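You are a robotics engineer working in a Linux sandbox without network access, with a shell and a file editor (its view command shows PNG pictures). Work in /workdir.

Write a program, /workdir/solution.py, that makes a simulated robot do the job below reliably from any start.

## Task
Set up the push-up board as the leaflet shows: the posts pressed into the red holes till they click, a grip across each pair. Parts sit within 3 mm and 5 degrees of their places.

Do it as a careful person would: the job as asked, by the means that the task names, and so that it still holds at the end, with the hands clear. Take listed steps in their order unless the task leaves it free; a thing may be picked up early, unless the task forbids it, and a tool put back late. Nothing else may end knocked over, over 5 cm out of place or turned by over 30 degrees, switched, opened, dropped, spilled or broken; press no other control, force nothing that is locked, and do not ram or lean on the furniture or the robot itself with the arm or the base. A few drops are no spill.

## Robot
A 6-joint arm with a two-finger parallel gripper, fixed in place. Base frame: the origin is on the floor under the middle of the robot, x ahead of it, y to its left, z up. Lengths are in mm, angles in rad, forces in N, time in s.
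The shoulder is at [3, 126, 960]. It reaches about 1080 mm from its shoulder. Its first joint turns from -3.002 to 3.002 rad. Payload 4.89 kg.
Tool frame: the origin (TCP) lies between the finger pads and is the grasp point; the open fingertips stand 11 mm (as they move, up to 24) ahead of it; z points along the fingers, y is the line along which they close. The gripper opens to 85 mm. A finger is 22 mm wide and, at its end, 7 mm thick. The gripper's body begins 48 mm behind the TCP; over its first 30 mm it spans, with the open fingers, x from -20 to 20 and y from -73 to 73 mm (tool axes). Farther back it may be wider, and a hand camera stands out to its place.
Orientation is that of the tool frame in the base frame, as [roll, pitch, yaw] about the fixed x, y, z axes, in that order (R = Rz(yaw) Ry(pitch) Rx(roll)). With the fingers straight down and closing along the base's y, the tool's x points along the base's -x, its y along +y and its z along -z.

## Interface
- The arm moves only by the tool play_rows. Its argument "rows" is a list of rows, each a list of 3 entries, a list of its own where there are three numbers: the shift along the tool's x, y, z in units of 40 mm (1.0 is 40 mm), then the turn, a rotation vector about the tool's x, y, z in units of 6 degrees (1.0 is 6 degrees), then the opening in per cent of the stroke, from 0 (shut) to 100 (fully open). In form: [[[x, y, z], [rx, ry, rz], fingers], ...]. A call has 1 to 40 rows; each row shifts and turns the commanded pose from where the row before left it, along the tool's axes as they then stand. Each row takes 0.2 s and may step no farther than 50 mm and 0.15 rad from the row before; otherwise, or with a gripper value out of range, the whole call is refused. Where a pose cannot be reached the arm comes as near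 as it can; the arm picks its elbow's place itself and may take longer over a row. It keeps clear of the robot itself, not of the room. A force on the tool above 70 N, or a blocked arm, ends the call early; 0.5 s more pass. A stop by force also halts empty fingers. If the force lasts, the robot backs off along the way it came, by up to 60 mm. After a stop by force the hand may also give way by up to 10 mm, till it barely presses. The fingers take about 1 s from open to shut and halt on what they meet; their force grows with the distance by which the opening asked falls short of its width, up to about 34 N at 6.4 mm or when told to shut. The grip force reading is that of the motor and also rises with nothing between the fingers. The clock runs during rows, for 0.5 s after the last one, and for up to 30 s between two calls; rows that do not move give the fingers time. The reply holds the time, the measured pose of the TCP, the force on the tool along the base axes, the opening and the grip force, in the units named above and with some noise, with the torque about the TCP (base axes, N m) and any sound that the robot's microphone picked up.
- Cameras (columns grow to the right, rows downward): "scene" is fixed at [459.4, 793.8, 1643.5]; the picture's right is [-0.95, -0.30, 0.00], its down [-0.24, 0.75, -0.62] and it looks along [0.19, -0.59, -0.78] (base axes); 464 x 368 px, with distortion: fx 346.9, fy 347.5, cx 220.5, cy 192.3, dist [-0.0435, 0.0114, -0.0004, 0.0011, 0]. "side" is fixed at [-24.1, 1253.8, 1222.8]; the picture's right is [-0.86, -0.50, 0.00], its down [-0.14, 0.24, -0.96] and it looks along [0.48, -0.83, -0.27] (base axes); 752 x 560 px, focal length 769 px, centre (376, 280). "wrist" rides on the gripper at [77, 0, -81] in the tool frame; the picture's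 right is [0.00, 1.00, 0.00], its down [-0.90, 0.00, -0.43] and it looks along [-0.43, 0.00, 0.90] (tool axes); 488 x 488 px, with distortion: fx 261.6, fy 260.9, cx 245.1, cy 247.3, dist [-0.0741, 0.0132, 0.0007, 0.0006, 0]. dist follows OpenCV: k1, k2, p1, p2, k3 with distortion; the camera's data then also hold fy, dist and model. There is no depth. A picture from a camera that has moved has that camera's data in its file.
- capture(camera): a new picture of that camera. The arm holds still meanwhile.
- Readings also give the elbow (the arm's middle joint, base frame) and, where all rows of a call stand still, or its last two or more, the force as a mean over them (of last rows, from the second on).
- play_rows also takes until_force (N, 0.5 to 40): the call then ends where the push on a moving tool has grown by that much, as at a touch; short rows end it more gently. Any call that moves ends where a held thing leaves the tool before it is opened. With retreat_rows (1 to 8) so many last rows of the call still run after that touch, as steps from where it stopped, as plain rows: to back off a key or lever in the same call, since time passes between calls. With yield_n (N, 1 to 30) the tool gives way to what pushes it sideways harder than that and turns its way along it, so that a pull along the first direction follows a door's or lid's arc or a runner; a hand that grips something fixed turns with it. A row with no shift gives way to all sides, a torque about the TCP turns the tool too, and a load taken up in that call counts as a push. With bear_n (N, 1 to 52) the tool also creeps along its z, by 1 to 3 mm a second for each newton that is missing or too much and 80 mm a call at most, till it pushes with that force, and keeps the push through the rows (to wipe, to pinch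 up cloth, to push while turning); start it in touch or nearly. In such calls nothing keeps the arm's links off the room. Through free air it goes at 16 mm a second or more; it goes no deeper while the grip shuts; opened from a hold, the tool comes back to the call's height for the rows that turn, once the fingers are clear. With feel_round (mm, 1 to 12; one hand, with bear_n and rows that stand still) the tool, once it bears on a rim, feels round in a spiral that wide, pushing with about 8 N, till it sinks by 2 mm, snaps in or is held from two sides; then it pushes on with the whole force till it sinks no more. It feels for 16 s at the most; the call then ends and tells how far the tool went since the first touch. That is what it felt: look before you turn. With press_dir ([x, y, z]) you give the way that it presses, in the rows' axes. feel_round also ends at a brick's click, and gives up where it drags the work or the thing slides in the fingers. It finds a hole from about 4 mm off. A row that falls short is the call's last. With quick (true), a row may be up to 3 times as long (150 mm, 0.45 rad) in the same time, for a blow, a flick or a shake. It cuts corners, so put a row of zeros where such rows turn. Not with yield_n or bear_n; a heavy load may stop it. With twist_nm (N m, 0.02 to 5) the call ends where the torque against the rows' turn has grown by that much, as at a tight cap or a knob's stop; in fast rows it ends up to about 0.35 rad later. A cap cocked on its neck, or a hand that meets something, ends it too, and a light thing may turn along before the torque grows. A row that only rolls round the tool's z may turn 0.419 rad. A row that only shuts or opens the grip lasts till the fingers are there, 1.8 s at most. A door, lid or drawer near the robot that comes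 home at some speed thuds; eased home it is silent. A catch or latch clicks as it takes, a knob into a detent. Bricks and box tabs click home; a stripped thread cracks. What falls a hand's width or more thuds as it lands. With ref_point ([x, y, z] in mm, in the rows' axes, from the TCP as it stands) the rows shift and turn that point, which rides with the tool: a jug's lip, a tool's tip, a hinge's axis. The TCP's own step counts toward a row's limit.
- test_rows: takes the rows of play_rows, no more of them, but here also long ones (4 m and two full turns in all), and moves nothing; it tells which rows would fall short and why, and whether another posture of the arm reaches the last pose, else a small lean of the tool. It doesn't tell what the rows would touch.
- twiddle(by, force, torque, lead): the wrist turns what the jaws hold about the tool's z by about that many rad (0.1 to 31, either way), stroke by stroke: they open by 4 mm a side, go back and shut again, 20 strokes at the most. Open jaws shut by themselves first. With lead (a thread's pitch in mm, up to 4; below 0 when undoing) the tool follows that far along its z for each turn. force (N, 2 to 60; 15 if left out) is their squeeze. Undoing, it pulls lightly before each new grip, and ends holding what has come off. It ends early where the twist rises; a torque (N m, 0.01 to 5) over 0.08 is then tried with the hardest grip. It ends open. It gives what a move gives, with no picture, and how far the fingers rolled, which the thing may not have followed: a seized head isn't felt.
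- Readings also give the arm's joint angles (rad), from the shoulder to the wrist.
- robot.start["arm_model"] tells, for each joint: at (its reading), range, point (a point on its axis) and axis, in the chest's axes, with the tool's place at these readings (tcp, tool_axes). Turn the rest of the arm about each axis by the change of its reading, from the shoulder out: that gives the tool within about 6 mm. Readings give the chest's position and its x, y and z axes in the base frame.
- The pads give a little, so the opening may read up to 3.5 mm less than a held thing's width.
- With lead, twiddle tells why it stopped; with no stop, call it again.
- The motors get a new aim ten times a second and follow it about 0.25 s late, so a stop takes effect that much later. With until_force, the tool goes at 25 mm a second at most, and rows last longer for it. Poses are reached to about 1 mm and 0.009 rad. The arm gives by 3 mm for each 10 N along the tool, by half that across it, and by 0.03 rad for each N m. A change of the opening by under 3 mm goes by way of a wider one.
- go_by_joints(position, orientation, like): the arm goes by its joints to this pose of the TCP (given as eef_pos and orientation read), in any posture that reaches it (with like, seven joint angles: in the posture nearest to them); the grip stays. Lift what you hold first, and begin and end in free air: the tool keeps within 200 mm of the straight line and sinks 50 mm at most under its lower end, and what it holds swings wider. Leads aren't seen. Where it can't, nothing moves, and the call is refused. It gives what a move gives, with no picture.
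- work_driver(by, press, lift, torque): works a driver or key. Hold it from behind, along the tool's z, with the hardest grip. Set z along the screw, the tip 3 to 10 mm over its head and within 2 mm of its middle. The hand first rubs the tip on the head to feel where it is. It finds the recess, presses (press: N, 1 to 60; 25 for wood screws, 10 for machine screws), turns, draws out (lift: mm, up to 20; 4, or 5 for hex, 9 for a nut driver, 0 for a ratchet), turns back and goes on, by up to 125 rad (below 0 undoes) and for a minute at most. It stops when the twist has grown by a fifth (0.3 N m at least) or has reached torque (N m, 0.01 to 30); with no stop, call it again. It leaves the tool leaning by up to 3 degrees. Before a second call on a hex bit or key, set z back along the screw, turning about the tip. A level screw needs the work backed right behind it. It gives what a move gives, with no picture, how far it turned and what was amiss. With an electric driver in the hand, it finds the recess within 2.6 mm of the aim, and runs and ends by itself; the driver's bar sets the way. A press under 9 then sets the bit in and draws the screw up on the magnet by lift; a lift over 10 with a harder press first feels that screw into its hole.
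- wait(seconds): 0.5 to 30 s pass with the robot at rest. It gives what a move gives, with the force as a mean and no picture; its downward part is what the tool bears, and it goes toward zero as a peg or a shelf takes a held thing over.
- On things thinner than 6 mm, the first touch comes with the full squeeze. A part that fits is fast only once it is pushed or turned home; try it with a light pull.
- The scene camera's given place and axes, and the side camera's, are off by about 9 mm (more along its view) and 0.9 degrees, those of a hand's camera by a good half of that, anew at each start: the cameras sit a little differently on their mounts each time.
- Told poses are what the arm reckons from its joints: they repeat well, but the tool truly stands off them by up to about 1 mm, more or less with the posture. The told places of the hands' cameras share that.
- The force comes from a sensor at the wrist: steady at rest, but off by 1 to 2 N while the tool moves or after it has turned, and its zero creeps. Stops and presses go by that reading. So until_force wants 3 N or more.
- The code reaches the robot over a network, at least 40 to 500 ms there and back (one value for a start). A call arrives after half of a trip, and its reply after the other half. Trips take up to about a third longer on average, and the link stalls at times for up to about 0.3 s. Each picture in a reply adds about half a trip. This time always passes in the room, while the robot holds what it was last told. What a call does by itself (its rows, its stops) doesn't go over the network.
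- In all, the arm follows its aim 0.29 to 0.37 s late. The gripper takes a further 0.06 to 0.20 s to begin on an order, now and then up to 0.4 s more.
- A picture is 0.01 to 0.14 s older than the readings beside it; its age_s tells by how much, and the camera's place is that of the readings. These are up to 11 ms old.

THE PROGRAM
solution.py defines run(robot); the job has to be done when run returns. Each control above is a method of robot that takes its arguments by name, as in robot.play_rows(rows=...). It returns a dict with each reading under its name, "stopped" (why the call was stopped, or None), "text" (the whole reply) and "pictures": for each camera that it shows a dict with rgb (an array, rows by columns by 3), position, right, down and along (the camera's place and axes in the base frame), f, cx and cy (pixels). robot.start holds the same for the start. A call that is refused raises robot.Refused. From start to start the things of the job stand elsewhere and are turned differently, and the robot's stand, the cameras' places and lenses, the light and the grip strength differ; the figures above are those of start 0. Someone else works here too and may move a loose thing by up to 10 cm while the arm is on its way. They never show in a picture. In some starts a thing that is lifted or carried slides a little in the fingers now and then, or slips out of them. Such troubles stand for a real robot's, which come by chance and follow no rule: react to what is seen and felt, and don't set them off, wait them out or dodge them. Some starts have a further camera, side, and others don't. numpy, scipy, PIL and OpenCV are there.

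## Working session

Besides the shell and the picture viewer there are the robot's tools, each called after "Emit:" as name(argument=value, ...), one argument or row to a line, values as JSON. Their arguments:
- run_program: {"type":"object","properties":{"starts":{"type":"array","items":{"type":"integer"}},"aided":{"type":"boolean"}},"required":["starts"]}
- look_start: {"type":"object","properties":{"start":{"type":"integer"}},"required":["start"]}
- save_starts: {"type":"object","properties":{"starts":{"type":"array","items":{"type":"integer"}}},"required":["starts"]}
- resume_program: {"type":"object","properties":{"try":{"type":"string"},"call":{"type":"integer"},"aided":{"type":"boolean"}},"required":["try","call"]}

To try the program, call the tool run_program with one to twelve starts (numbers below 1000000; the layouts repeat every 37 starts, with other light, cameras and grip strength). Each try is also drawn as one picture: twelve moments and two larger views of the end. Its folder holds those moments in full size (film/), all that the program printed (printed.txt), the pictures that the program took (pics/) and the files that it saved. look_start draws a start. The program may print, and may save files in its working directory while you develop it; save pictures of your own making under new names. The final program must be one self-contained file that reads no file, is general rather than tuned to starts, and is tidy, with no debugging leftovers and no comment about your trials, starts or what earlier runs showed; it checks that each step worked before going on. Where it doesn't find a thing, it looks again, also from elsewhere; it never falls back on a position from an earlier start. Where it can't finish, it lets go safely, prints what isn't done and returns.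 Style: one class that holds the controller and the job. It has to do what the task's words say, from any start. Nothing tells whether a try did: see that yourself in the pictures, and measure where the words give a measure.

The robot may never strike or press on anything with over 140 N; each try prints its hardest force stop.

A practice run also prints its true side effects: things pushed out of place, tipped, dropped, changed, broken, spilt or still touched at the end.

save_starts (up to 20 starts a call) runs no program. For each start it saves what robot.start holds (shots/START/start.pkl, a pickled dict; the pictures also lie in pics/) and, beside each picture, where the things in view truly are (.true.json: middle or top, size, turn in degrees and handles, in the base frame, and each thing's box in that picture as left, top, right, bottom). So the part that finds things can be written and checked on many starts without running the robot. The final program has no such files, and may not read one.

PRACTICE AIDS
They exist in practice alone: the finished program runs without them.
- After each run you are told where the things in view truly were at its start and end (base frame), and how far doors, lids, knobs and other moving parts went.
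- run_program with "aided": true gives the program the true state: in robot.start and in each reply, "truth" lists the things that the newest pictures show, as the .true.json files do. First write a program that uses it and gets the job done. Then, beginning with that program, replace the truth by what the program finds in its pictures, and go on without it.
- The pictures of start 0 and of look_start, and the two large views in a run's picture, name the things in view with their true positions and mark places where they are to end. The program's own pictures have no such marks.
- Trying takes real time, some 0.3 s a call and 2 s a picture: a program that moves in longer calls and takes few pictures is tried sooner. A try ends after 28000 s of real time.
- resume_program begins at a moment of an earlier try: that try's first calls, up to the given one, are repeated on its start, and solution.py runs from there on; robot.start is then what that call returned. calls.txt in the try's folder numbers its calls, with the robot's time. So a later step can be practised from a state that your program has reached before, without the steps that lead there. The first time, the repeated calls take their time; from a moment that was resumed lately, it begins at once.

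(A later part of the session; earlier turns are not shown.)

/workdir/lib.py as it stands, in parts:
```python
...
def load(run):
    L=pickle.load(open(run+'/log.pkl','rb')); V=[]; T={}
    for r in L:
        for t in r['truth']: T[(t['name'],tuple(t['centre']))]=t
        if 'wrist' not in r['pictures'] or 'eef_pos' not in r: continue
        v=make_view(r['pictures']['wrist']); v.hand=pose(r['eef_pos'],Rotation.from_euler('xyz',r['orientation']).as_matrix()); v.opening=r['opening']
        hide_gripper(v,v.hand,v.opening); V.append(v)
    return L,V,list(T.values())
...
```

```bash
cd /workdir && sed -n 330,673p src/f_job.py; cat src/z_dev.py
```

```text
        sightings = [spot_board(make_view(picture), NOMINAL_BOARD_HEIGHT)
                     for picture in self.robot.start['pictures'].values()]
        for place in ((480, 200, 1150), (430, -150, 1150), (330, 480, 1150), (600, 150, 1200)):
            if max(count for _, count in sightings) < 7:
                self.follow(self.line(pose((place[2] - self.aim[2, 3]) * Z) @ self.aim, pose(place) @ DOWN))
                sightings.append(spot_board(self.look(), NOMINAL_BOARD_HEIGHT))
        self.board = max(sightings, key=lambda sighting: sighting[1])[0]
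        if self.board is None:
            raise RuntimeError('the board is not to be seen')

    def map_room(self, views):
        """Finds the board, the table's edges, the leaflet and the rack."""
        board, count = max((spot_board(view, self.board[2, 3]) for view in views),
                           key=lambda sighting: sighting[1])
        if not count:
            raise RuntimeError('the board is not to be seen')
        if self.calibrated:
            self.board = fit_pose(views, board_edges, board, [5, 5, 0, 0, 0, 0.02])
        else:
            self.correction, self.board = calibrate(views, board)
            for view in views:
                view.pose = view.told @ self.correction
        self.table_limits = front, low, high = table_edges(views, self.board)
        self.rack = spot_rack(views, (front + 10, front + TABLE_DEPTH, low + 40, high - 10), self.table_height + 16)
        stances = [pose(self.table_height * Z, angle * Z) for angle in np.arange(-0.24, 0.25, 0.03)]
        area = (self.board[0, 3] + 60, front + TABLE_DEPTH - 100, low + 300, high - 100)
        rough = scan(views, leaflet_edges, stances, area, self.table_height + 60, 1, blur=1.5)[0]
        self.leaflet = fit_pose(views, leaflet_edges, rough, [8, 8, 0, 0, 0, 0.03])

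    def wanted(self, kind):
        """How many parts of a kind should be lying loose."""
        in_hand = self.held is not None and self.held.kind is kind
        return sum(step.kind is kind and not step.done for step in self.steps) - in_hand

    def all_found(self, kind):
        return sum(part.kind is kind and part.score > kind.sure for part in self.loose) >= self.wanted(kind)

    def rough_poses(self, views, kind):
        """Lists of places where a part may be, the likeliest ways for it to rest first."""
        front, low, high = self.table_limits
        table, top = self.table_height, self.board[2, 3]
        corners = apply(self.board, box_corners(-BOARD_SIZE / 2 - 50, BOARD_SIZE / 2 + 50))
        whole, board = (front, front + TABLE_DEPTH, low, high), np.c_[corners.min(0), corners.max(0)][:2].ravel()
        if kind is GRIP:
            yield [rough for height, view in product((table, top), views)
                   for rough in spot_grips(view, height + GRIP_HALF[2])]
            yield [self.board @ pose(7 * Z) @ step.seat for step in self.steps if step.kind is GRIP]
            searches = [(whole, lying(kind, table)[:12]), (board, lying(kind, top)[:12]),
                        (board, lying(kind, table + 14, tilt=0.2))]
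        else:
            yield scan(views, kind.edges, [pose((table + 2) * Z)], whole, table + 46, 14, step=3.0)
            yield [self.board @ pose(ring - 15 * Z) for ring in RINGS]
            searches = [(board, [pose(top * Z)]), (whole, lying(kind, table)), (board, lying(kind, top)),
                        (board, lying(kind, table + 12, tilt=0.3) + lying(kind, table + 12, tilt=-0.3))]
        for area, stances in searches:
            yield scan(views, kind.edges, stances, area, middle_of(kind, stances[0])[2], 14 if kind is POST else 5)

    def find_parts(self, views):
        """Makes the list of loose parts anew: the best finds that don't overlap, as many as are due."""
        views = [masked(view, [leaflet_hull(self.leaflet)]) for view in views]
        self.loose = []
        for kind in (GRIP, POST):
            others, finds = self.loose, []
            searches = self.rough_poses(views, kind)
            while not self.all_found(kind) and (roughs := next(searches, None)) is not None:
                finds += [recognise(views, kind, rough) for rough in roughs
                          if rough[0, 3] < self.table_limits[0] + TABLE_DEPTH
                          and not any(overlap(make_part(kind, rough), part) for part in self.loose
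                                      if part.score > part.kind.sure)]
                kept = []
                for part in sorted(finds, key=lambda part: -part.score):
                    known = [other for other in others + kept + self.placed() if other.kind in (kind, GRIP)]
                    if part.score > kind.likely and not any(overlap(part, other) for other in known):
                        kept.append(part)
                self.loose = others + kept[:self.wanted(kind)]

    def survey(self):
        """Looks over the whole table, and again from elsewhere if parts are missing."""
        views = [self.past_load(self.look())] if self.calibrated else []
        if self.held is None:
            self.opening = WIDE if self.calibrated else STROKE
        views += self.look_from(FRONT_VIEWS)
        if not self.calibrated:
            self.map_room(views)
        views += self.look_from(CORNER_VIEWS)
        self.map_room(views)
        self.calibrated = True
        self.find_parts(views)
        if not (self.all_found(POST) and self.all_found(GRIP)):
            self.find_parts(views + self.look_from(OTHER_VIEWS))
        self.mapped = True

    def check_part(self, part, view):
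        """Updates a loose part's pose from a close view."""
        seen = locate([view], part.kind, part.frame, 6)
        if seen.score < STILL_THERE:
            raise RuntimeError(f'the {part.kind.name} is not where it was seen')
        part.frame = seen.frame

    def check_board(self, view):
        """The board's pose as the rings in a close view show it."""
        view = masked(self.past_load(view), [outline_of(part) for part in self.placed() + self.loose])
        about = pose((*view.hand[:2, 3], self.board[2, 3]))
        board = fit_pose([view], board_edges, self.board, [4, 4, 0.7, 0, 0, 0.01], about, (8, 6, 4, 3, 2, 1.5))
        share, count = support([view], board_edges, board)
        if share < 0.4 and count > 25:
            self.mapped = False
            raise RuntimeError('the board is not where it was seen')
        return board

    def check_held(self, view):
        """Updates how the held part sits between the fingers."""
        kind = self.held.kind
        seen = locate_held(view, kind, squeezed(kind, self.held.frame))
        if seen.score < 0.2:
            raise RuntimeError(f'the {kind.name} is not seen in the fingers')
        self.held = make_part(kind, inverse(view.hand) @ seen.frame, seen.score)
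        self.held_width = self.reading['opening']

    def check_seated(self, step):
        """Looks whether a part that has been let go sits in its place."""
        view, kind = self.look(), step.kind
        seat = self.check_board(view) @ step.seat
        seen = locate([view], kind, seat, 6, free=True)
        error = inverse(seat) @ seen.frame
        if (seen.score < STILL_THERE or abs(kind.axis @ error[:3, :3] @ kind.axis) < np.cos(0.09)
                or np.linalg.norm(middle_of(kind, error) - kind.middle) > 6):
            step.done = False
            raise RuntimeError(f'the {kind.name} does not sit in its place')

    # ------------------------------------------------------------ handling

    def take(self, grasp):
        """Brings the fingers round a part and closes them on it."""
        part, kind = grasp.part, grasp.part.kind
        relative = inverse(part.frame) @ grasp.hand
        self.opening = grasp.opening
        self.travel(self.lead_in(grasp.hand[None], part)[0][0])
        view = self.look()
        self.check_part(part, view)
        hand = part.frame @ relative
        if kind is GRIP and not stands(kind, part.frame):
            part.frame = read_roll(view, part.frame)
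        if on_its_side(part):       # a hold on its upper half leaves room to tip it
            tips = apply(hand, fingertip(kind.width) * Z)[2]
            hand[2, 3] += max(self.ground(part.frame[:3, 3]) + GRIP_HALF[2] + 2 - tips, 0)
        if self.gaps(hand, grasp.opening, skip=part).min() < -3:
            raise RuntimeError(f'no room to take the {kind.name}')
        if not self.play(self.line(self.lead_in(hand[None], part)[1][0], hand, step=8), until_force=8):
            if np.linalg.norm((self.aim - hand)[:3, 3]) > 5:
                raise RuntimeError(f'the fingers met something on their way to the {kind.name}')
            self.follow(self.line(pose(2 * Z) @ self.aim))
        self.check_part(part, self.look())
        self.set_fingers(0)
        if not self.holds(kind):
            raise RuntimeError(f'the fingers did not close on the {kind.name}')
        self.loose = [other for other in self.loose if other is not part]
        self.held = make_part(kind, squeezed(kind, inverse(self.aim) @ part.frame))
        self.held_width, self.mishaps = self.reading['opening'], 0

    def let_go(self):
        """Opens the fingers and draws the hand back. Gives the part as it was left."""
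        part = make_part(self.held.kind, self.measured() @ self.held.frame)
        self.held = None
        self.set_fingers(NARROW)
        aloft, before = self.lead_in(self.aim[None], part)
        self.follow(self.line(before[0], aloft[0], step=15))
        return part

    def set_down(self, seat=None):
        """Sets the held part down on a free spot, so that it can be taken anew."""
        hand = self.resting_hand(seat)
        self.carry(pose(HOVER * Z) @ hand)
        self.play(self.line(pose(-12 * Z) @ hand, step=3), until_force=4)
        part = self.let_go()
        self.loose.append(part)
        self.mapped &= not on_its_side(part)

    def line_up(self, step):
        """Brings the held part just over its seat. Gives the hand's pose with the part home."""
        kind = step.kind
        above = pose((kind.depth + HOVER) * Z)
        home = self.best_placing(kind, self.held.frame, self.board @ step.seat)[1]
        self.carry(above @ home)
        for _ in range(4):
            view = self.look()
            self.check_held(view)
            seat = self.check_board(view) @ step.seat
            now = inverse(seat) @ view.hand @ self.held.frame
            spin = np.arctan2(now[1, 0] - now[0, 1], now[0, 0] + now[1, 1])
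            home = seat @ turn(Z, spin if kind is POST else np.pi * np.round(spin / np.pi)) @ inverse(self.held.frame)
            if self.gaps(home, kind.width).min() < -3:
                raise RuntimeError(f'the {kind.name} cannot be put in as it is held')
            change = inverse(view.hand) @ above @ home
            if np.linalg.norm(change[:3, 3]) < 4 and np.linalg.norm(rotation_vector(change)) < 0.04:
                self.aim = view.hand
                return home
            self.follow(self.line(above @ home, step=10))
        raise RuntimeError(f'the {kind.name} does not stay put in the fingers')

    def press(self, home, force):
        """Presses down toward home till the force is felt. Tells how far short the hand stays."""
        self.play(self.line(pose(-0.7 * force * Z) @ home, step=4), until_force=force)
        return self.measured()[2, 3] - home[2, 3]

    def is_fast(self):
        """Tries the held post with a light pull."""
        start = self.measured()
        self.follow(self.line(start, start))
        before = self.reading['ft_force'][2]
        self.follow(self.line(pose(3 * Z) @ start, pose(3 * Z) @ start))
        pull = before - self.reading['ft_force'][2]
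        self.follow(self.line(start))
        return pull > 3

    def press_home(self, kind, home):
        """Presses the held part into its seat; a post has to click, or else prove fast."""
        self.clicked = False
        short = self.press(home, 12 if kind is POST else 8)
        if short > 0.5 * kind.depth and self.mishaps and self.holds(kind):
            self.play([self.aim] * 3, bear_n=10, feel_round=4, press_dir=(-self.aim[2, :3]).tolist())
            home = pose((self.aim - home)[:3, 3] * [1, 1, 0]) @ home
            short = self.press(home, 12)
        if kind is POST and not self.clicked and short < 0.5 * kind.depth:
            short = self.press(home, 25)
        if not self.holds(kind):
            raise RuntimeError(f'the {kind.name} slipped out of the fingers')
        if short > (5 if self.clicked else 4):
            self.play(self.line(pose((kind.depth + 10) * Z) @ home, step=8))
            raise RuntimeError(f'the {kind.name} stopped {short:.0f} mm short of its seat')
        if kind is POST and not (self.clicked or self.is_fast()):
            self.play(self.line(pose((kind.depth + 10) * Z) @ home, step=8))
            raise RuntimeError('the post did not click')

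    # ------------------------------------------------------------ the steps

    def in_hole(self, part, step):
        return part.kind is POST and np.linalg.norm((part.frame - self.board @ step.seat)[:3, 3]) < 12

    def choose_grasp(self, step):
        """Which part to take for a step and how; those farthest from the last seat go first."""
        parts = [part for part in self.loose if part.kind is step.kind]
        parts = ([part for part in parts if self.in_hole(part, step)]
                 or [part for part in parts if not any(self.in_hole(part, other) for other in self.steps)])
        if not parts:
            step.tries += 3     # a few searches are enough
            raise RuntimeError(f'no loose {step.kind.name} is to be seen')
        last = (self.board @ self.steps[-1].seat)[:3, 3]
        for seat in (self.board @ step.seat, None):
            grasp = min((self.best_grasp(part, seat) for part in parts),
                        key=lambda grasp: grasp.cost - 0.25 * np.linalg.norm(grasp.part.frame[:3, 3] - last))
            if np.isfinite(grasp.cost):
                return grasp
        raise RuntimeError(f'there is no room to take a {step.kind.name}')

    def do_step(self, step):
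        """Does a step, or else sets its part down in a better way for the next try."""
        kind, seat, home = step.kind, self.board @ step.seat, None
        if self.held is not None and self.held.kind is not kind:
            self.set_down()
            return
        if self.held is None:
            grasp = self.choose_grasp(step)
            self.take(grasp)
            if self.in_hole(grasp.part, step):
                home = pose((seat - grasp.part.frame)[2, 3] * Z) @ self.aim
        if home is None:
            if self.mishaps > 2 or not np.isfinite(self.best_placing(kind, self.held.frame, seat)[0]):
                self.set_down(seat)
                return
            home = self.line_up(step)
            self.follow(self.line(pose((kind.depth + 5) * Z) @ home, step=10))
        self.press_home(kind, home)
        self.let_go()
        step.done = True
        self.check_seated(step)

    def recover(self):
        """After trouble: keeps a part that is still held, else clears the hand to look round anew."""
        self.play([self.aim])
        if self.held is not None and self.holds(self.held.kind):
            self.mishaps += 1
            self.play(self.line(pose(15 * Z) @ self.aim, step=5))
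            return
        self.held, self.mapped = None, False
        if self.opening < NARROW:
            self.set_fingers(NARROW)
        if self.aim[2, 3] < self.table_height + 170:
            self.play(self.line(self.aim @ pose(-30 * Z), step=15))
            self.play(self.line(pose(50 * Z) @ self.aim, step=15))

    def attempt(self, action, step):
        try:
            action(step)
        except (RuntimeError, self.robot.Refused) as trouble:
            print(f'{step.name}: {trouble}')
            self.recover()

    def work_on(self, step):
        if self.held is not None and self.mishaps < 4:
            self.check_held(self.look())
        if not self.mapped:
            self.survey()
        self.do_step(step)

    def inspect(self, step):
        """Looks once more at a grip that was put on earlier."""
        self.travel(self.board @ pose(90 * Z) @ step.seat @ DOWN)
        self.check_seated(step)

    def next_step(self):
        return next((step for step in self.steps if not step.done and step.tries < MAX_TRIES
                     and all(need.done for need in step.needs)), None)

    def withdraw(self):
        """Sets down whatever is still held and lifts the hand clear."""
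        if self.held is not None:
            try:
                self.set_down()
            except (RuntimeError, self.robot.Refused):
                self.play(self.line(pose(-300 * Z) @ self.aim, step=10)[:40], until_force=4)
                self.held = None
                self.set_fingers(WIDE)
        self.look_from(FRONT_VIEWS[2:3])

    def run(self):
        try:
            self.find_board()
            while self.next_step() is not None:
                while (step := self.next_step()) is not None:
                    step.tries += 1
                    self.attempt(self.work_on, step)
                for step in self.steps[:-1]:
                    if step.done and step.kind is GRIP and self.held is None:
                        self.attempt(self.inspect, step)
            self.withdraw()
        except (RuntimeError, self.robot.Refused) as trouble:
            print(trouble)
        undone = [step.name for step in self.steps if not step.done]
        print('not done: ' + ', '.join(undone) if undone else 'the board is set up')


def run(robot):
    BoardAssembler(robot).run()

# ---- dev only
import time as _t, traceback as _tb, pickle as _pk
np.set_printoptions(suppress=True, linewidth=220, precision=2)
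_log=open('dev.txt','w'); _rec=[]
def _say(*a): print(*a,file=_log,flush=True)
_STD=('time','eef_pos','orientation','ft_force','moment','opening','finger_force','joint angles','elbow','chest position','chest axes',"joints allow a turn about the tool's z of",'mean force')
def _pp(T): return f"{T[:3,3].round(1)} rv{np.degrees(rotation_vector(T)).round(1)}"
class _Proxy:
    def __init__(s,r): s.r=r; s.start=r.start; s.Refused=r.Refused; s.n=0; s.truth={}; s.np=0
    def __getattr__(s,name):
        def f(**k):
            r=getattr(s.r,name)(**k); s.n+=1
            if name=='capture':
                now={(t['name'][-4:],)+tuple(int(x) for x in t['centre'])+(int(t['tilt']),):t for t in r.get('truth',[]) if 'tilt' in t}
                new=[k for k in now if k not in s.truth]; s.truth.update(now)
                _say(f'  #{s.n} capture',new or '')
            else:
                ex=[x[:170] for x in r['text'].split('\n') if x.split(':')[0] not in _STD]
                _say(f"  #{s.n} t{r['time']} n{len(k.get('rows',[]))} {({a:b for a,b in k.items() if a!='rows'}) or ''} {r['eef_pos']} F{r['ft_force']} w{r['opening']} g{r['finger_force']}",*ex)
            return r
        return f
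def _wrap(name,after=None):
    f=getattr(BoardAssembler,name)
    def g(self,*a,**k):
        t=_t.process_time()
        try: r=f(self,*a,**k)
        except RuntimeError as e:
            e=str(e).split(';')[0].replace('the force on the tool changed by as much as was asked','FORCE')
            if name in ('work_on','inspect','withdraw'): _say(f'!! {a[0].name if a else name}: {e}', _part(_last['loc']) if 'seen' in str(e) or 'sit' in str(e) else '')
            raise
        if after: _say(f'{name} [{_t.process_time()-t:.1f}s]',after(self,r,*a))
        return r
    setattr(BoardAssembler,name,g)
def _part(p): return f"{p.kind.name} {middle_of(p.kind,p.frame).round(1)} ax{(p.frame[:3,:3]@p.kind.axis).round(2)} s{p.score:.2f}"
_last={}
_sup=support
def support(*a):
    r=_sup(*a); _last[a[1].__name__]=r; return r
_loc=locate
def locate(*a,**k):
    r=_loc(*a,**k); _last['loc']=r; return r
_wrap('map_room',lambda s,r,*a:f"board {_pp(s.board)} leaflet {apply(s.leaflet,[96.5,0,0]).round()} lim {np.array(s.table_limits).round()} corr {s.correction[:3,3].round(1)}")
_wrap('find_parts',lambda s,r,*a:' | '.join(_part(p) for p in s.loose))
_wrap('check_part',lambda s,r,p,v:_part(_last['loc']))
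_wrap('check_seated',lambda s,r,st:_part(_last['loc'])+f" off {(middle_of(st.kind,_last['loc'].frame)-middle_of(st.kind,s.board@st.seat)).round(1)}")
_wrap('check_board',lambda s,r,v:f"d{(apply(r,apply(inverse(s.board),v.hand[:3,3]))-v.hand[:3,3]).round(1)} {np.array(_last['board_edges'])}")
_wrap('check_held',lambda s,r,v:f"{_part(s.held)}")
_wrap('choose_grasp',lambda s,r,st:f"{_part(r.part)} cost {r.cost:.0f} open {r.opening} pointing {r.hand[:3,2].round(2)}")
_wrap('take',lambda s,r,g:f"held {_part(s.held)}")
_wrap('route',lambda s,r,*a:' '.join(str(c[:3,3].round()) for c in r) if s.held else len(r))
_wrap('resting_hand',lambda s,r,*a:_pp(r))
_wrap('is_fast',lambda s,r:r)
_wrap('line_up',lambda s,r,st:f"home {r[:3,3].round(1)}")
_wrap('work_on',lambda s,r,st:f"=== {st.name} done {st.done}")
_wrap('inspect'); _wrap('withdraw')
_look=BoardAssembler.look
def _l(self):
    v=_look(self)
    _rec.append(dict(n=self.robot.n,opening=self.reading['opening'],hand=v.hand,pose=v.pose,board=self.board,held=self.held and (self.held.kind.name,self.held.frame.copy()),loose=[(p.kind.name,p.frame) for p in self.loose],done=[x.done for x in self.steps],leaflet=self.leaflet,rack=self.rack,limits=self.table_limits))
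    return v
BoardAssembler.look=_l
def run(robot):
    try: BoardAssembler(_Proxy(robot)).run()
    except Exception: _say(_tb.format_exc()); print(_tb.format_exc()[-600:])
    _pk.dump(_rec,open('rec.pkl','wb')); _say('cpu',_t.process_time())
_rr=read_roll
def read_roll(v,f):
    r=_rr(v,f)
    if r[2,2]<0.8: _say('roll',r[:3,2].round(2))
    return r
```

```bash
cd /workdir && awk -v a="#22 " -v b="#50 " 'index($0,a){p=1} p{print} index($0,b){exit}' runs/016_start24/dev.txt | cut -c1-260; head -30 runs/016_start24/dev.txt | cut -c1-300; tail -12 runs/016_start24/dev.txt | cut -c1-260; ls runs/016_start24 runs/016_start24/film; ls runs/016_start24/pics | head -40
```

```text
  #22 t66.7 n8 {'until_force': 6} [635.7, 391.1, 840.2] F[0.0, -0.5, -0.8] w36.3 g27.6
  #23 capture [('post', 635, 391, 831, 1)]
check_held [1.1s] post [-0.7 -0.8  9.2] ax[-0.02  0.01 -1.  ] s0.42
check_board [0.0s] d[0.4 0.6 0.1] [  0.84 102.  ]
line_up [1.3s] home [635.  392.7 799.9]
  #24 t69.6 n2  [635.1, 393.8, 822.8] F[0.0, -0.4, -0.2] w36.3 g27.8
  #25 t72.4 n8 {'until_force': 12} [635.6, 393.2, 798.8] F[0.3, 0.4, 0.3] w36.3 g27.8 heard: snap stopped in row 8: the force on the tool changed by as much as was asked; the commanded pose now lies on the row's line, as far along as the tool got
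  #26 t73.8 n2  [635.7, 393.2, 798.8] F[0.5, 0.2, -0.5] w44.0 g0.0
  #27 t75.7 n5  [634.6, 391.8, 867.4] F[0.3, -0.4, -0.5] w44.0 g0.1
  #28 capture [('post', 635, 393, 790, 0)]
check_board [0.0s] d[ 0.1  0.4 -0.1] [  0.87 109.  ]
check_seated [0.1s] post [636.3 392.8 788.9] ax[-0.01 -0.01  1.  ] s0.60 off [ 0.6  0.9 -1.7]
work_on [22.1s] === far left post done True
choose_grasp [1.1s] post [816.8 496.6 783.9] ax[-0.01  0.    1.  ] s0.69 cost 13 open 56.0 pointing [ 0.21  0.05 -0.98]
route [0.1s] 3
  #29 t80.3 n10  [808.7, 495.2, 863.7] F[0.0, -0.1, 0.2] w56.1 g0.0
  #30 capture [('flet', 1084, 150, 873, 0)]
check_part [0.0s] post [817.7 497.1 783. ] ax[-0.01 -0.    1.  ] s0.75
  #31 t84.6 n11 {'until_force': 8} [817.1, 496.5, 790.8] F[-0.1, 0.2, 0.0] w56.1 g0.0
  #32 capture [('late', 1257, 428, 783, 90)]
check_part [0.0s] post [818.  497.1 783.4] ax[-0.01 -0.    1.  ] s0.67
  #33 t87.0 n2  [817.0, 496.5, 790.8] F[0.3, 0.3, 0.5] w37.2 g27.8
take [0.2s] held post [0.5 0.  7.4] ax[-0.21  0.   -0.98] s1.00
route [0.2s] [621. 468. 837.] [602. 453. 868.] [506. 376. 868.] [525. 391. 838.]
  #34 t88.7 n2 {'until_force': 6} [816.9, 496.3, 800.4] F[-0.1, 0.1, -0.8] w37.2 g27.7
  #35 t93.0 n8 {'until_force': 6} [738.4, 485.7, 815.8] F[0.6, 0.2, -0.5] w37.2 g27.6
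  #36 t96.8 n8 {'until_force': 6} [684.6, 477.7, 808.8] F[-0.2, 0.8, 1.4] w37.2 g28.5 stopped in row 7: the force on the tool changed by as much as was asked; the commanded pose now lies on the row's line, as far along as the tool got
!! near left post: stopped in row 7: FORCE 
  #37 t97.9 n1  [684.6, 477.7, 808.8] F[-0.5, 0.9, 0.8] w37.2 g27.8
  #38 t99.4 n3  [684.7, 477.5, 823.7] F[-0.8, 0.3, -0.4] w37.2 g27.8
  #39 capture [('post', 684, 477, 817, 0)]
check_held [0.2s] post [ 0.3 -0.6  7.3] ax[-0.21 -0.   -0.98] s0.60
route [0.2s] [586. 470. 837.] [524. 392. 838.]
  #40 t102.0 n2 {'until_force': 6} [685.0, 477.8, 808.9] F[0.6, 0.2, 0.6] w37.2 g27.5 stopped in row 2: the force on the tool changed by as much as was asked; the commanded pose now lies on the row's line, as far along as the tool got
!! near left post: stopped in row 2: FORCE 
  #41 t103.1 n1  [685.0, 477.8, 808.9] F[0.4, 0.3, 0.5] w37.2 g27.2
  #42 t104.6 n3  [684.8, 477.5, 823.5] F[0.3, 0.3, -0.1] w37.2 g27.9
  #43 capture 
check_held [0.1s] post [ 0.3 -0.6  7.3] ax[-0.21 -0.   -0.98] s0.61
route [0.2s] [586. 470. 837.] [524. 392. 838.]
  #44 t107.0 n2 {'until_force': 6} [685.2, 477.9, 808.9] F[-0.1, -0.4, 4.1] w37.2 g28.2
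  #45 t108.5 n8 {'until_force': 6} [680.8, 477.1, 809.0] F[-0.9, 0.2, 0.7] w37.2 g28.2 stopped in row 2: the force on the tool changed by as much as was asked; the commanded pose now lies on the row's line, as far along as the tool got
!! near left post: stopped in row 2: FORCE 
  #46 t109.6 n1  [680.9, 477.1, 809.0] F[-0.4, -0.2, -0.2] w37.2 g27.7
  #47 t111.1 n3  [681.6, 476.9, 824.1] F[-0.3, 0.0, -1.0] w37.2 g27.2
  #48 capture [('post', 681, 477, 817, 0)]
check_held [0.1s] post [ 0.2 -0.6  7.4] ax[-0.22 -0.   -0.98] s0.63
resting_hand [8.2s] [539.2 149.2 815.8] rv[  0.  167.5   0. ]
route [0.4s] [539. 474. 837.] [539. 149. 838.]
  #49 t122.4 n3 {'until_force': 6} [681.3, 477.2, 808.8] F[0.5, -0.2, 0.2] w37.2 g27.4 stopped in row 3: the force on the tool changed by as much as was asked; the commanded pose now lies on the row's line, as far along as the tool got
!! near left post: stopped in row 3: FORCE 
  #50 t123.5 n1  [681.3, 477.2, 808.8] F[0.3, 0.1, 0.6] w37.2 g28.2
route [0.0s] 1
  #1 t4.4 n17  [513.1, -182.0, 1069.2] F[-0.1, 0.1, -0.1] w85.1 g0.0
  #2 capture [('grip', 603, -347, 757, 0), ('grip', 607, -197, 757, 0), ('post', 426, 272, 784, 0), ('post', 727, 410, 784, 0), ('post', 558, 526, 784, 0), ('post', 816, 497, 784, 0)]
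route [0.0s] 1
  #3 t7.3 n8  [504.2, 89.6, 997.4] F[1.1, 0.3, -1.2] w85.1 g0.1
  #4 capture [('oard', 580, 150, 752, 0), ('flet', 839, 140, 873, 0)]
route [0.0s] 1
  #5 t10.2 n8  [466.3, 290.0, 998.7] F[-0.2, -0.5, 0.7] w85.1 g0.0
  #6 capture 
route [0.0s] 1
  #7 t12.9 n6  [536.3, 489.1, 1050.1] F[0.2, 0.1, -0.3] w85.1 g0.0
  #8 capture 
map_room [2.2s] board [580.9 149.8 765.2] rv[ 0.  0. -0.] leaflet [843. 140. 741.] lim [ 381. -504.  552.] corr [-0.3  1.1  0.1]
route [0.0s] 1
  #9 t17.7 n6  [751.7, 528.4, 976.0] F[-0.2, -0.8, 0.8] w85.1 g0.1
  #10 capture 
route [0.0s] 1
  #11 t20.8 n9  [521.9, 449.9, 980.0] F[-0.2, 1.3, 2.9] w85.1 g0.1
  #12 capture 
route [0.0s] 1
  #13 t26.0 n19  [751.7, -249.9, 976.8] F[0.5, 0.0, -0.6] w85.1 g0.1
  #14 capture 
map_room [3.5s] board [580.6 149.2 764.6] rv[ 0.  0. -0.] leaflet [841. 137. 741.] lim [ 381. -503.  551.] corr [-0.7  0.8  0.6]
find_parts [13.0s] grip [ 607.7 -198.3  757.1] ax[ 0.98 -0.2  -0.  ] s0.82 | grip [ 604.  -347.8  756.5] ax[ 0.3  -0.95 -0.  ] s0.81 | post [816.8 496.6 783.9] ax[-0.01  0.    1.  ] s0.69 | post [426.8 271.2 783.7] ax[0.   0.01 1.  ] s0.67 | post [558.6 525.2 784.2] ax[-0.01 -0.01  1.  ] s0.66 | pos
choose_grasp [1.6s] post [558.6 525.2 784.2] ax[-0.01 -0.01  1.  ] s0.66 cost 1 open 56.0 pointing [ 0.01  0.01 -1.  ]
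route [0.1s] 2
  #15 t50.2 n24  [560.9, 525.3, 856.6] F[0.4, 0.2, -0.6] w56.3 g0.0
  #16 capture 
check_part [0.0s] post [558.9 525.6 784.2] ax[-0.01 -0.01  1.  ] s0.59
  #17 t54.1 n9 {'until_force': 8} [559.1, 525.6, 792.8] F[0.2, 0.3, 0.2] w56.3 g0.1
!! near right post: stopped in row 3: FORCE 
  #146 t557.6 n1  [677.4, 475.6, 806.7] F[-0.6, 0.7, 0.0] w37.2 g27.9
  #147 t559.2 n3  [677.3, 475.7, 821.2] F[-0.1, 0.4, -0.4] w37.2 g28.1
resting_hand [0.0s] [539.2 149.2 815.8] rv[  0.  167.5   0. ]
route [0.4s] [576. 454. 837.] [539. 149. 838.]
  #148 t561.6 n3 {'until_force': 6} [677.7, 475.7, 806.6] F[-0.1, -0.1, 0.8] w37.2 g28.4 stopped in row 3: the force on the tool changed by as much as was asked; the commanded pose now lies on the row's line, as far along as the tool got
  #149 t562.8 n30 {'until_force': 4} [677.7, 475.6, 806.6] F[0.3, 0.1, 0.0] w37.2 g28.0 stopped in row 1: the force on the tool changed by as much as was asked; the commanded pose now lies on the row's line, as far along as the tool got
  #150 t564.5 n2  [677.7, 475.6, 806.6] F[-0.4, 0.1, -0.5] w56.1 g0.0
route [0.1s] 3
  #151 t568.5 n14  [471.0, 289.8, 1000.2] F[-0.1, 1.0, 0.2] w56.1 g0.1
  #152 capture [('post', 677, 475, 802, 0)]
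cpu 326.199077495
runs/016_start24:
calls.txt
dev.txt
film
film.png
pics
printed.txt
rec.pkl
solution.py

runs/016_start24/film:
00_0s.png
01_18s.png
02_63s.png
03_85s.png
04_111s.png
05_148s.png
06_203s.png
07_243s.png
08_301s.png
09_381s.png
10_490s.png
11_569s.png
000_scene.json
000_scene.png
000_side.json
000_side.png
000_wrist.json
000_wrist.png
002_wrist.json
002_wrist.png
005_wrist.json
005_wrist.png
007_wrist.json
007_wrist.png
010_wrist.json
010_wrist.png
012_wrist.json
012_wrist.png
015_wrist.json
015_wrist.png
018_wrist.json
018_wrist.png
021_wrist.json
021_wrist.png
023_wrist.json
023_wrist.png
030_wrist.json
030_wrist.png
037_wrist.json
037_wrist.png
039_wrist.json
039_wrist.png
042_wrist.json
042_wrist.png
051_wrist.json
051_wrist.png
055_wrist.json
055_wrist.png
062_wrist.json
062_wrist.png
189_wrist.json
189_wrist.png
```

View /workdir/runs/016_start24/film/04_111s.png

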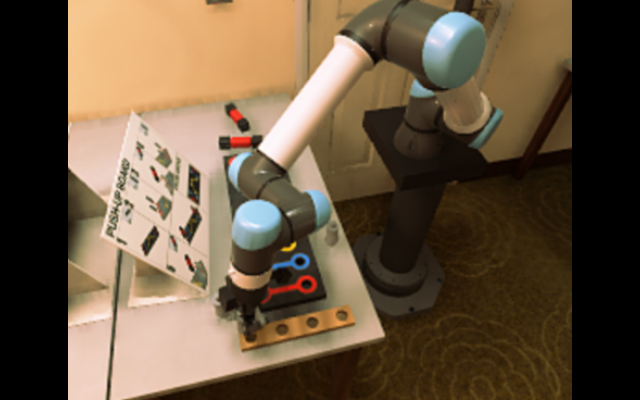

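View /workdir/runs/016_start24/pics/051_wrist.png

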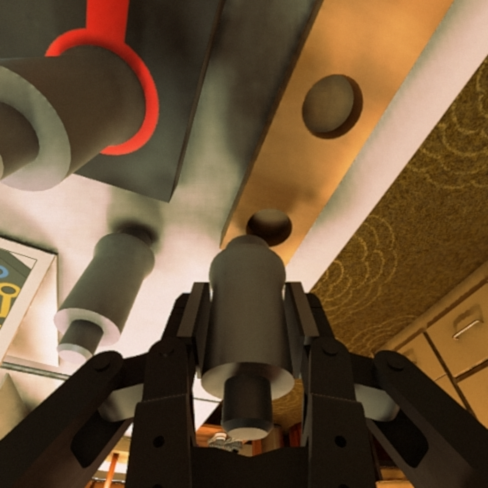

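```bash
cd /workdir && grep find_parts runs/016_start24/dev.txt; cat lib.py; python3 -c "
import pickle
r=pickle.load(open('runs/016_start24/rec.pkl','rb'))
print(r[-1]['rack'])"; ls shots | tr '\n' ' '
```

```text
find_parts [13.0s] grip [ 607.7 -198.3  757.1] ax[ 0.98 -0.2  -0.  ] s0.82 | grip [ 604.  -347.8  756.5] ax[ 0.3  -0.95 -0.  ] s0.81 | post [816.8 496.6 783.9] ax[-0.01  0.    1.  ] s0.69 | post [426.8 271.2 783.7] ax[0.   0.01 1.  ] s0.67 | post [558.6 525.2 784.2] ax[-0.01 -0.01  1.  ] s0.66 | post [728.5 408.8 783.3] ax[-0.01  0.01  1.  ] s0.65
import pickle, glob, time, json
for f in ('a_head','b_geo','c_vision','d_arm','e_parts','f_job'): exec(open(f'/workdir/src/{f}.py').read())
np.set_printoptions(suppress=True,linewidth=200)
def load(run):
    L=pickle.load(open(run+'/log.pkl','rb')); V=[]; T={}
    for r in L:
        for t in r['truth']: T[(t['name'],tuple(t['centre']))]=t
        if 'wrist' not in r['pictures'] or 'eef_pos' not in r: continue
        v=make_view(r['pictures']['wrist']); v.hand=pose(r['eef_pos'],Rotation.from_euler('xyz',r['orientation']).as_matrix()); v.opening=r['opening']
        hide_gripper(v,v.hand,v.opening); V.append(v)
    return L,V,list(T.values())
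def draw(v,items,s=2,crop=None,g=0.7):
    im=(255*(v.rgb[...,::-1]/255.)**g).astype(np.uint8); im=cv2.resize(im,None,fx=s,fy=s,interpolation=cv2.INTER_CUBIC)
    m=cv2.resize(v.free,None,fx=s,fy=s,interpolation=cv2.INTER_NEAREST); cv2.drawContours(im,cv2.findContours(m,cv2.RETR_LIST,cv2.CHAIN_APPROX_NONE)[0],-1,(255,0,255),1)
    for e,T in items:
        p,_=e(apply(inverse(T),v.pose[:3,3]))
        for u in project(v,apply(T,p)): cv2.circle(im,tuple(np.rint((u+.5)*s-.5).astype(int).tolist()),1,(0,255,0),-1)
    if crop is not None:
        x,y,w,h=[int(k*s) for k in crop]; im=np.pad(im,((600,600),(600,600),(0,0)))[y+600:y+h+600,x+600:x+w+600]
    return im
def setup(run):
    L,V,T=load(run)
    b=max([spot_board(v,764) for v in V],key=lambda s:s[1])[0]
    c,b=calibrate(V[1:],b)
    for v in V: v.pose=v.told@c
    return V,T,b,c
def pic(f):
    p=json.load(open(f[:-4]+'.json')); p['rgb']=cv2.imread(f)[...,::-1]; return make_view(p)
MOUNT=pose((77,0,-81.2),(-0.3487,-0.3487,1.5417))
def looks(run):
    run=glob.glob(f'/workdir/runs/{run}')[0]
    R=pickle.load(open(run+'/rec.pkl','rb')); fs=sorted(glob.glob(run+'/pics/*_wrist.png'))[1:]
    assert len(R)==len(fs),(len(R),len(fs))
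    V={}
    for r,f in zip(R,fs):
        v=pic(f); v.hand=r['hand']; v.pose=r['pose']; v.r=SimpleNamespace(**r); hide_gripper(v,v.hand,r['opening']); V[r['n']]=v
    return V
KIND={'post':POST,'grip':GRIP}
def tile(ims,cols,out='v/a.png'):
    ims=ims+[np.zeros_like(ims[0])]*(-len(ims)%cols)
    cv2.imwrite(out,np.vstack([np.hstack(ims[i:i+cols]) for i in range(0,len(ims),cols)]))
def job_at(v,start=0):
    """An assembler in the state of a recorded look."""
    st=pickle.load(open(f'/workdir/shots/{start}/start.pkl','rb'))
    J=BoardAssembler(SimpleNamespace(start=st)); r=v.r
    J.board,J.leaflet,J.rack,J.table_limits=r.board,r.leaflet,r.rack,r.limits
    J.loose=[make_part(KIND[k],f) for k,f in r.loose]
    for s,d in zip(J.steps,r.done): s.done=d
    J.held=r.held and make_part(KIND[r.held[0]],r.held[1]); J.aim=v.hand; J.opening=r.opening
    return J
def truth(layout):
    T={}
    for f in glob.glob(f'/workdir/shots/{layout%37}/**/*.true.json',recursive=True):
        d=json.load(open(f)); d=d['things'] if isinstance(d,dict) else d
        for t in d:
            if 'centre' in t: T[(t['name'],tuple(np.round(t['centre'])))]=t
    return list(T.values())
def survey_views(run):
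    """The first survey's views with the calibration of the run, and the state after it."""
    V=list(looks(run).values()); corr=inverse(V[6].told)@V[6].pose
    for v in V[:6]: v.pose=v.told@corr
    return V[:6],V[6]
RUNS10=[f'010_start{s}' for s in (0,1,2,3,4,5,7,8,9,10,12,13)]
(array([[  1.        ,   0.        ,   0.        , 526.59033203],
       [  0.        ,   1.        ,   0.        , 487.23190308],
       [  0.        ,   0.        ,   1.        , 756.6006279 ],
       [  0.        ,   0.        ,   0.        ,   1.        ]]), array([87.        , 24.99999619]))
0 1 10 11 12 13 14 15 16 17 18 19 2 20 21 22 23 24 25 26 27 28 29 3 30 31 32 33 34 35 36 4 5 6 7 8 9 
```

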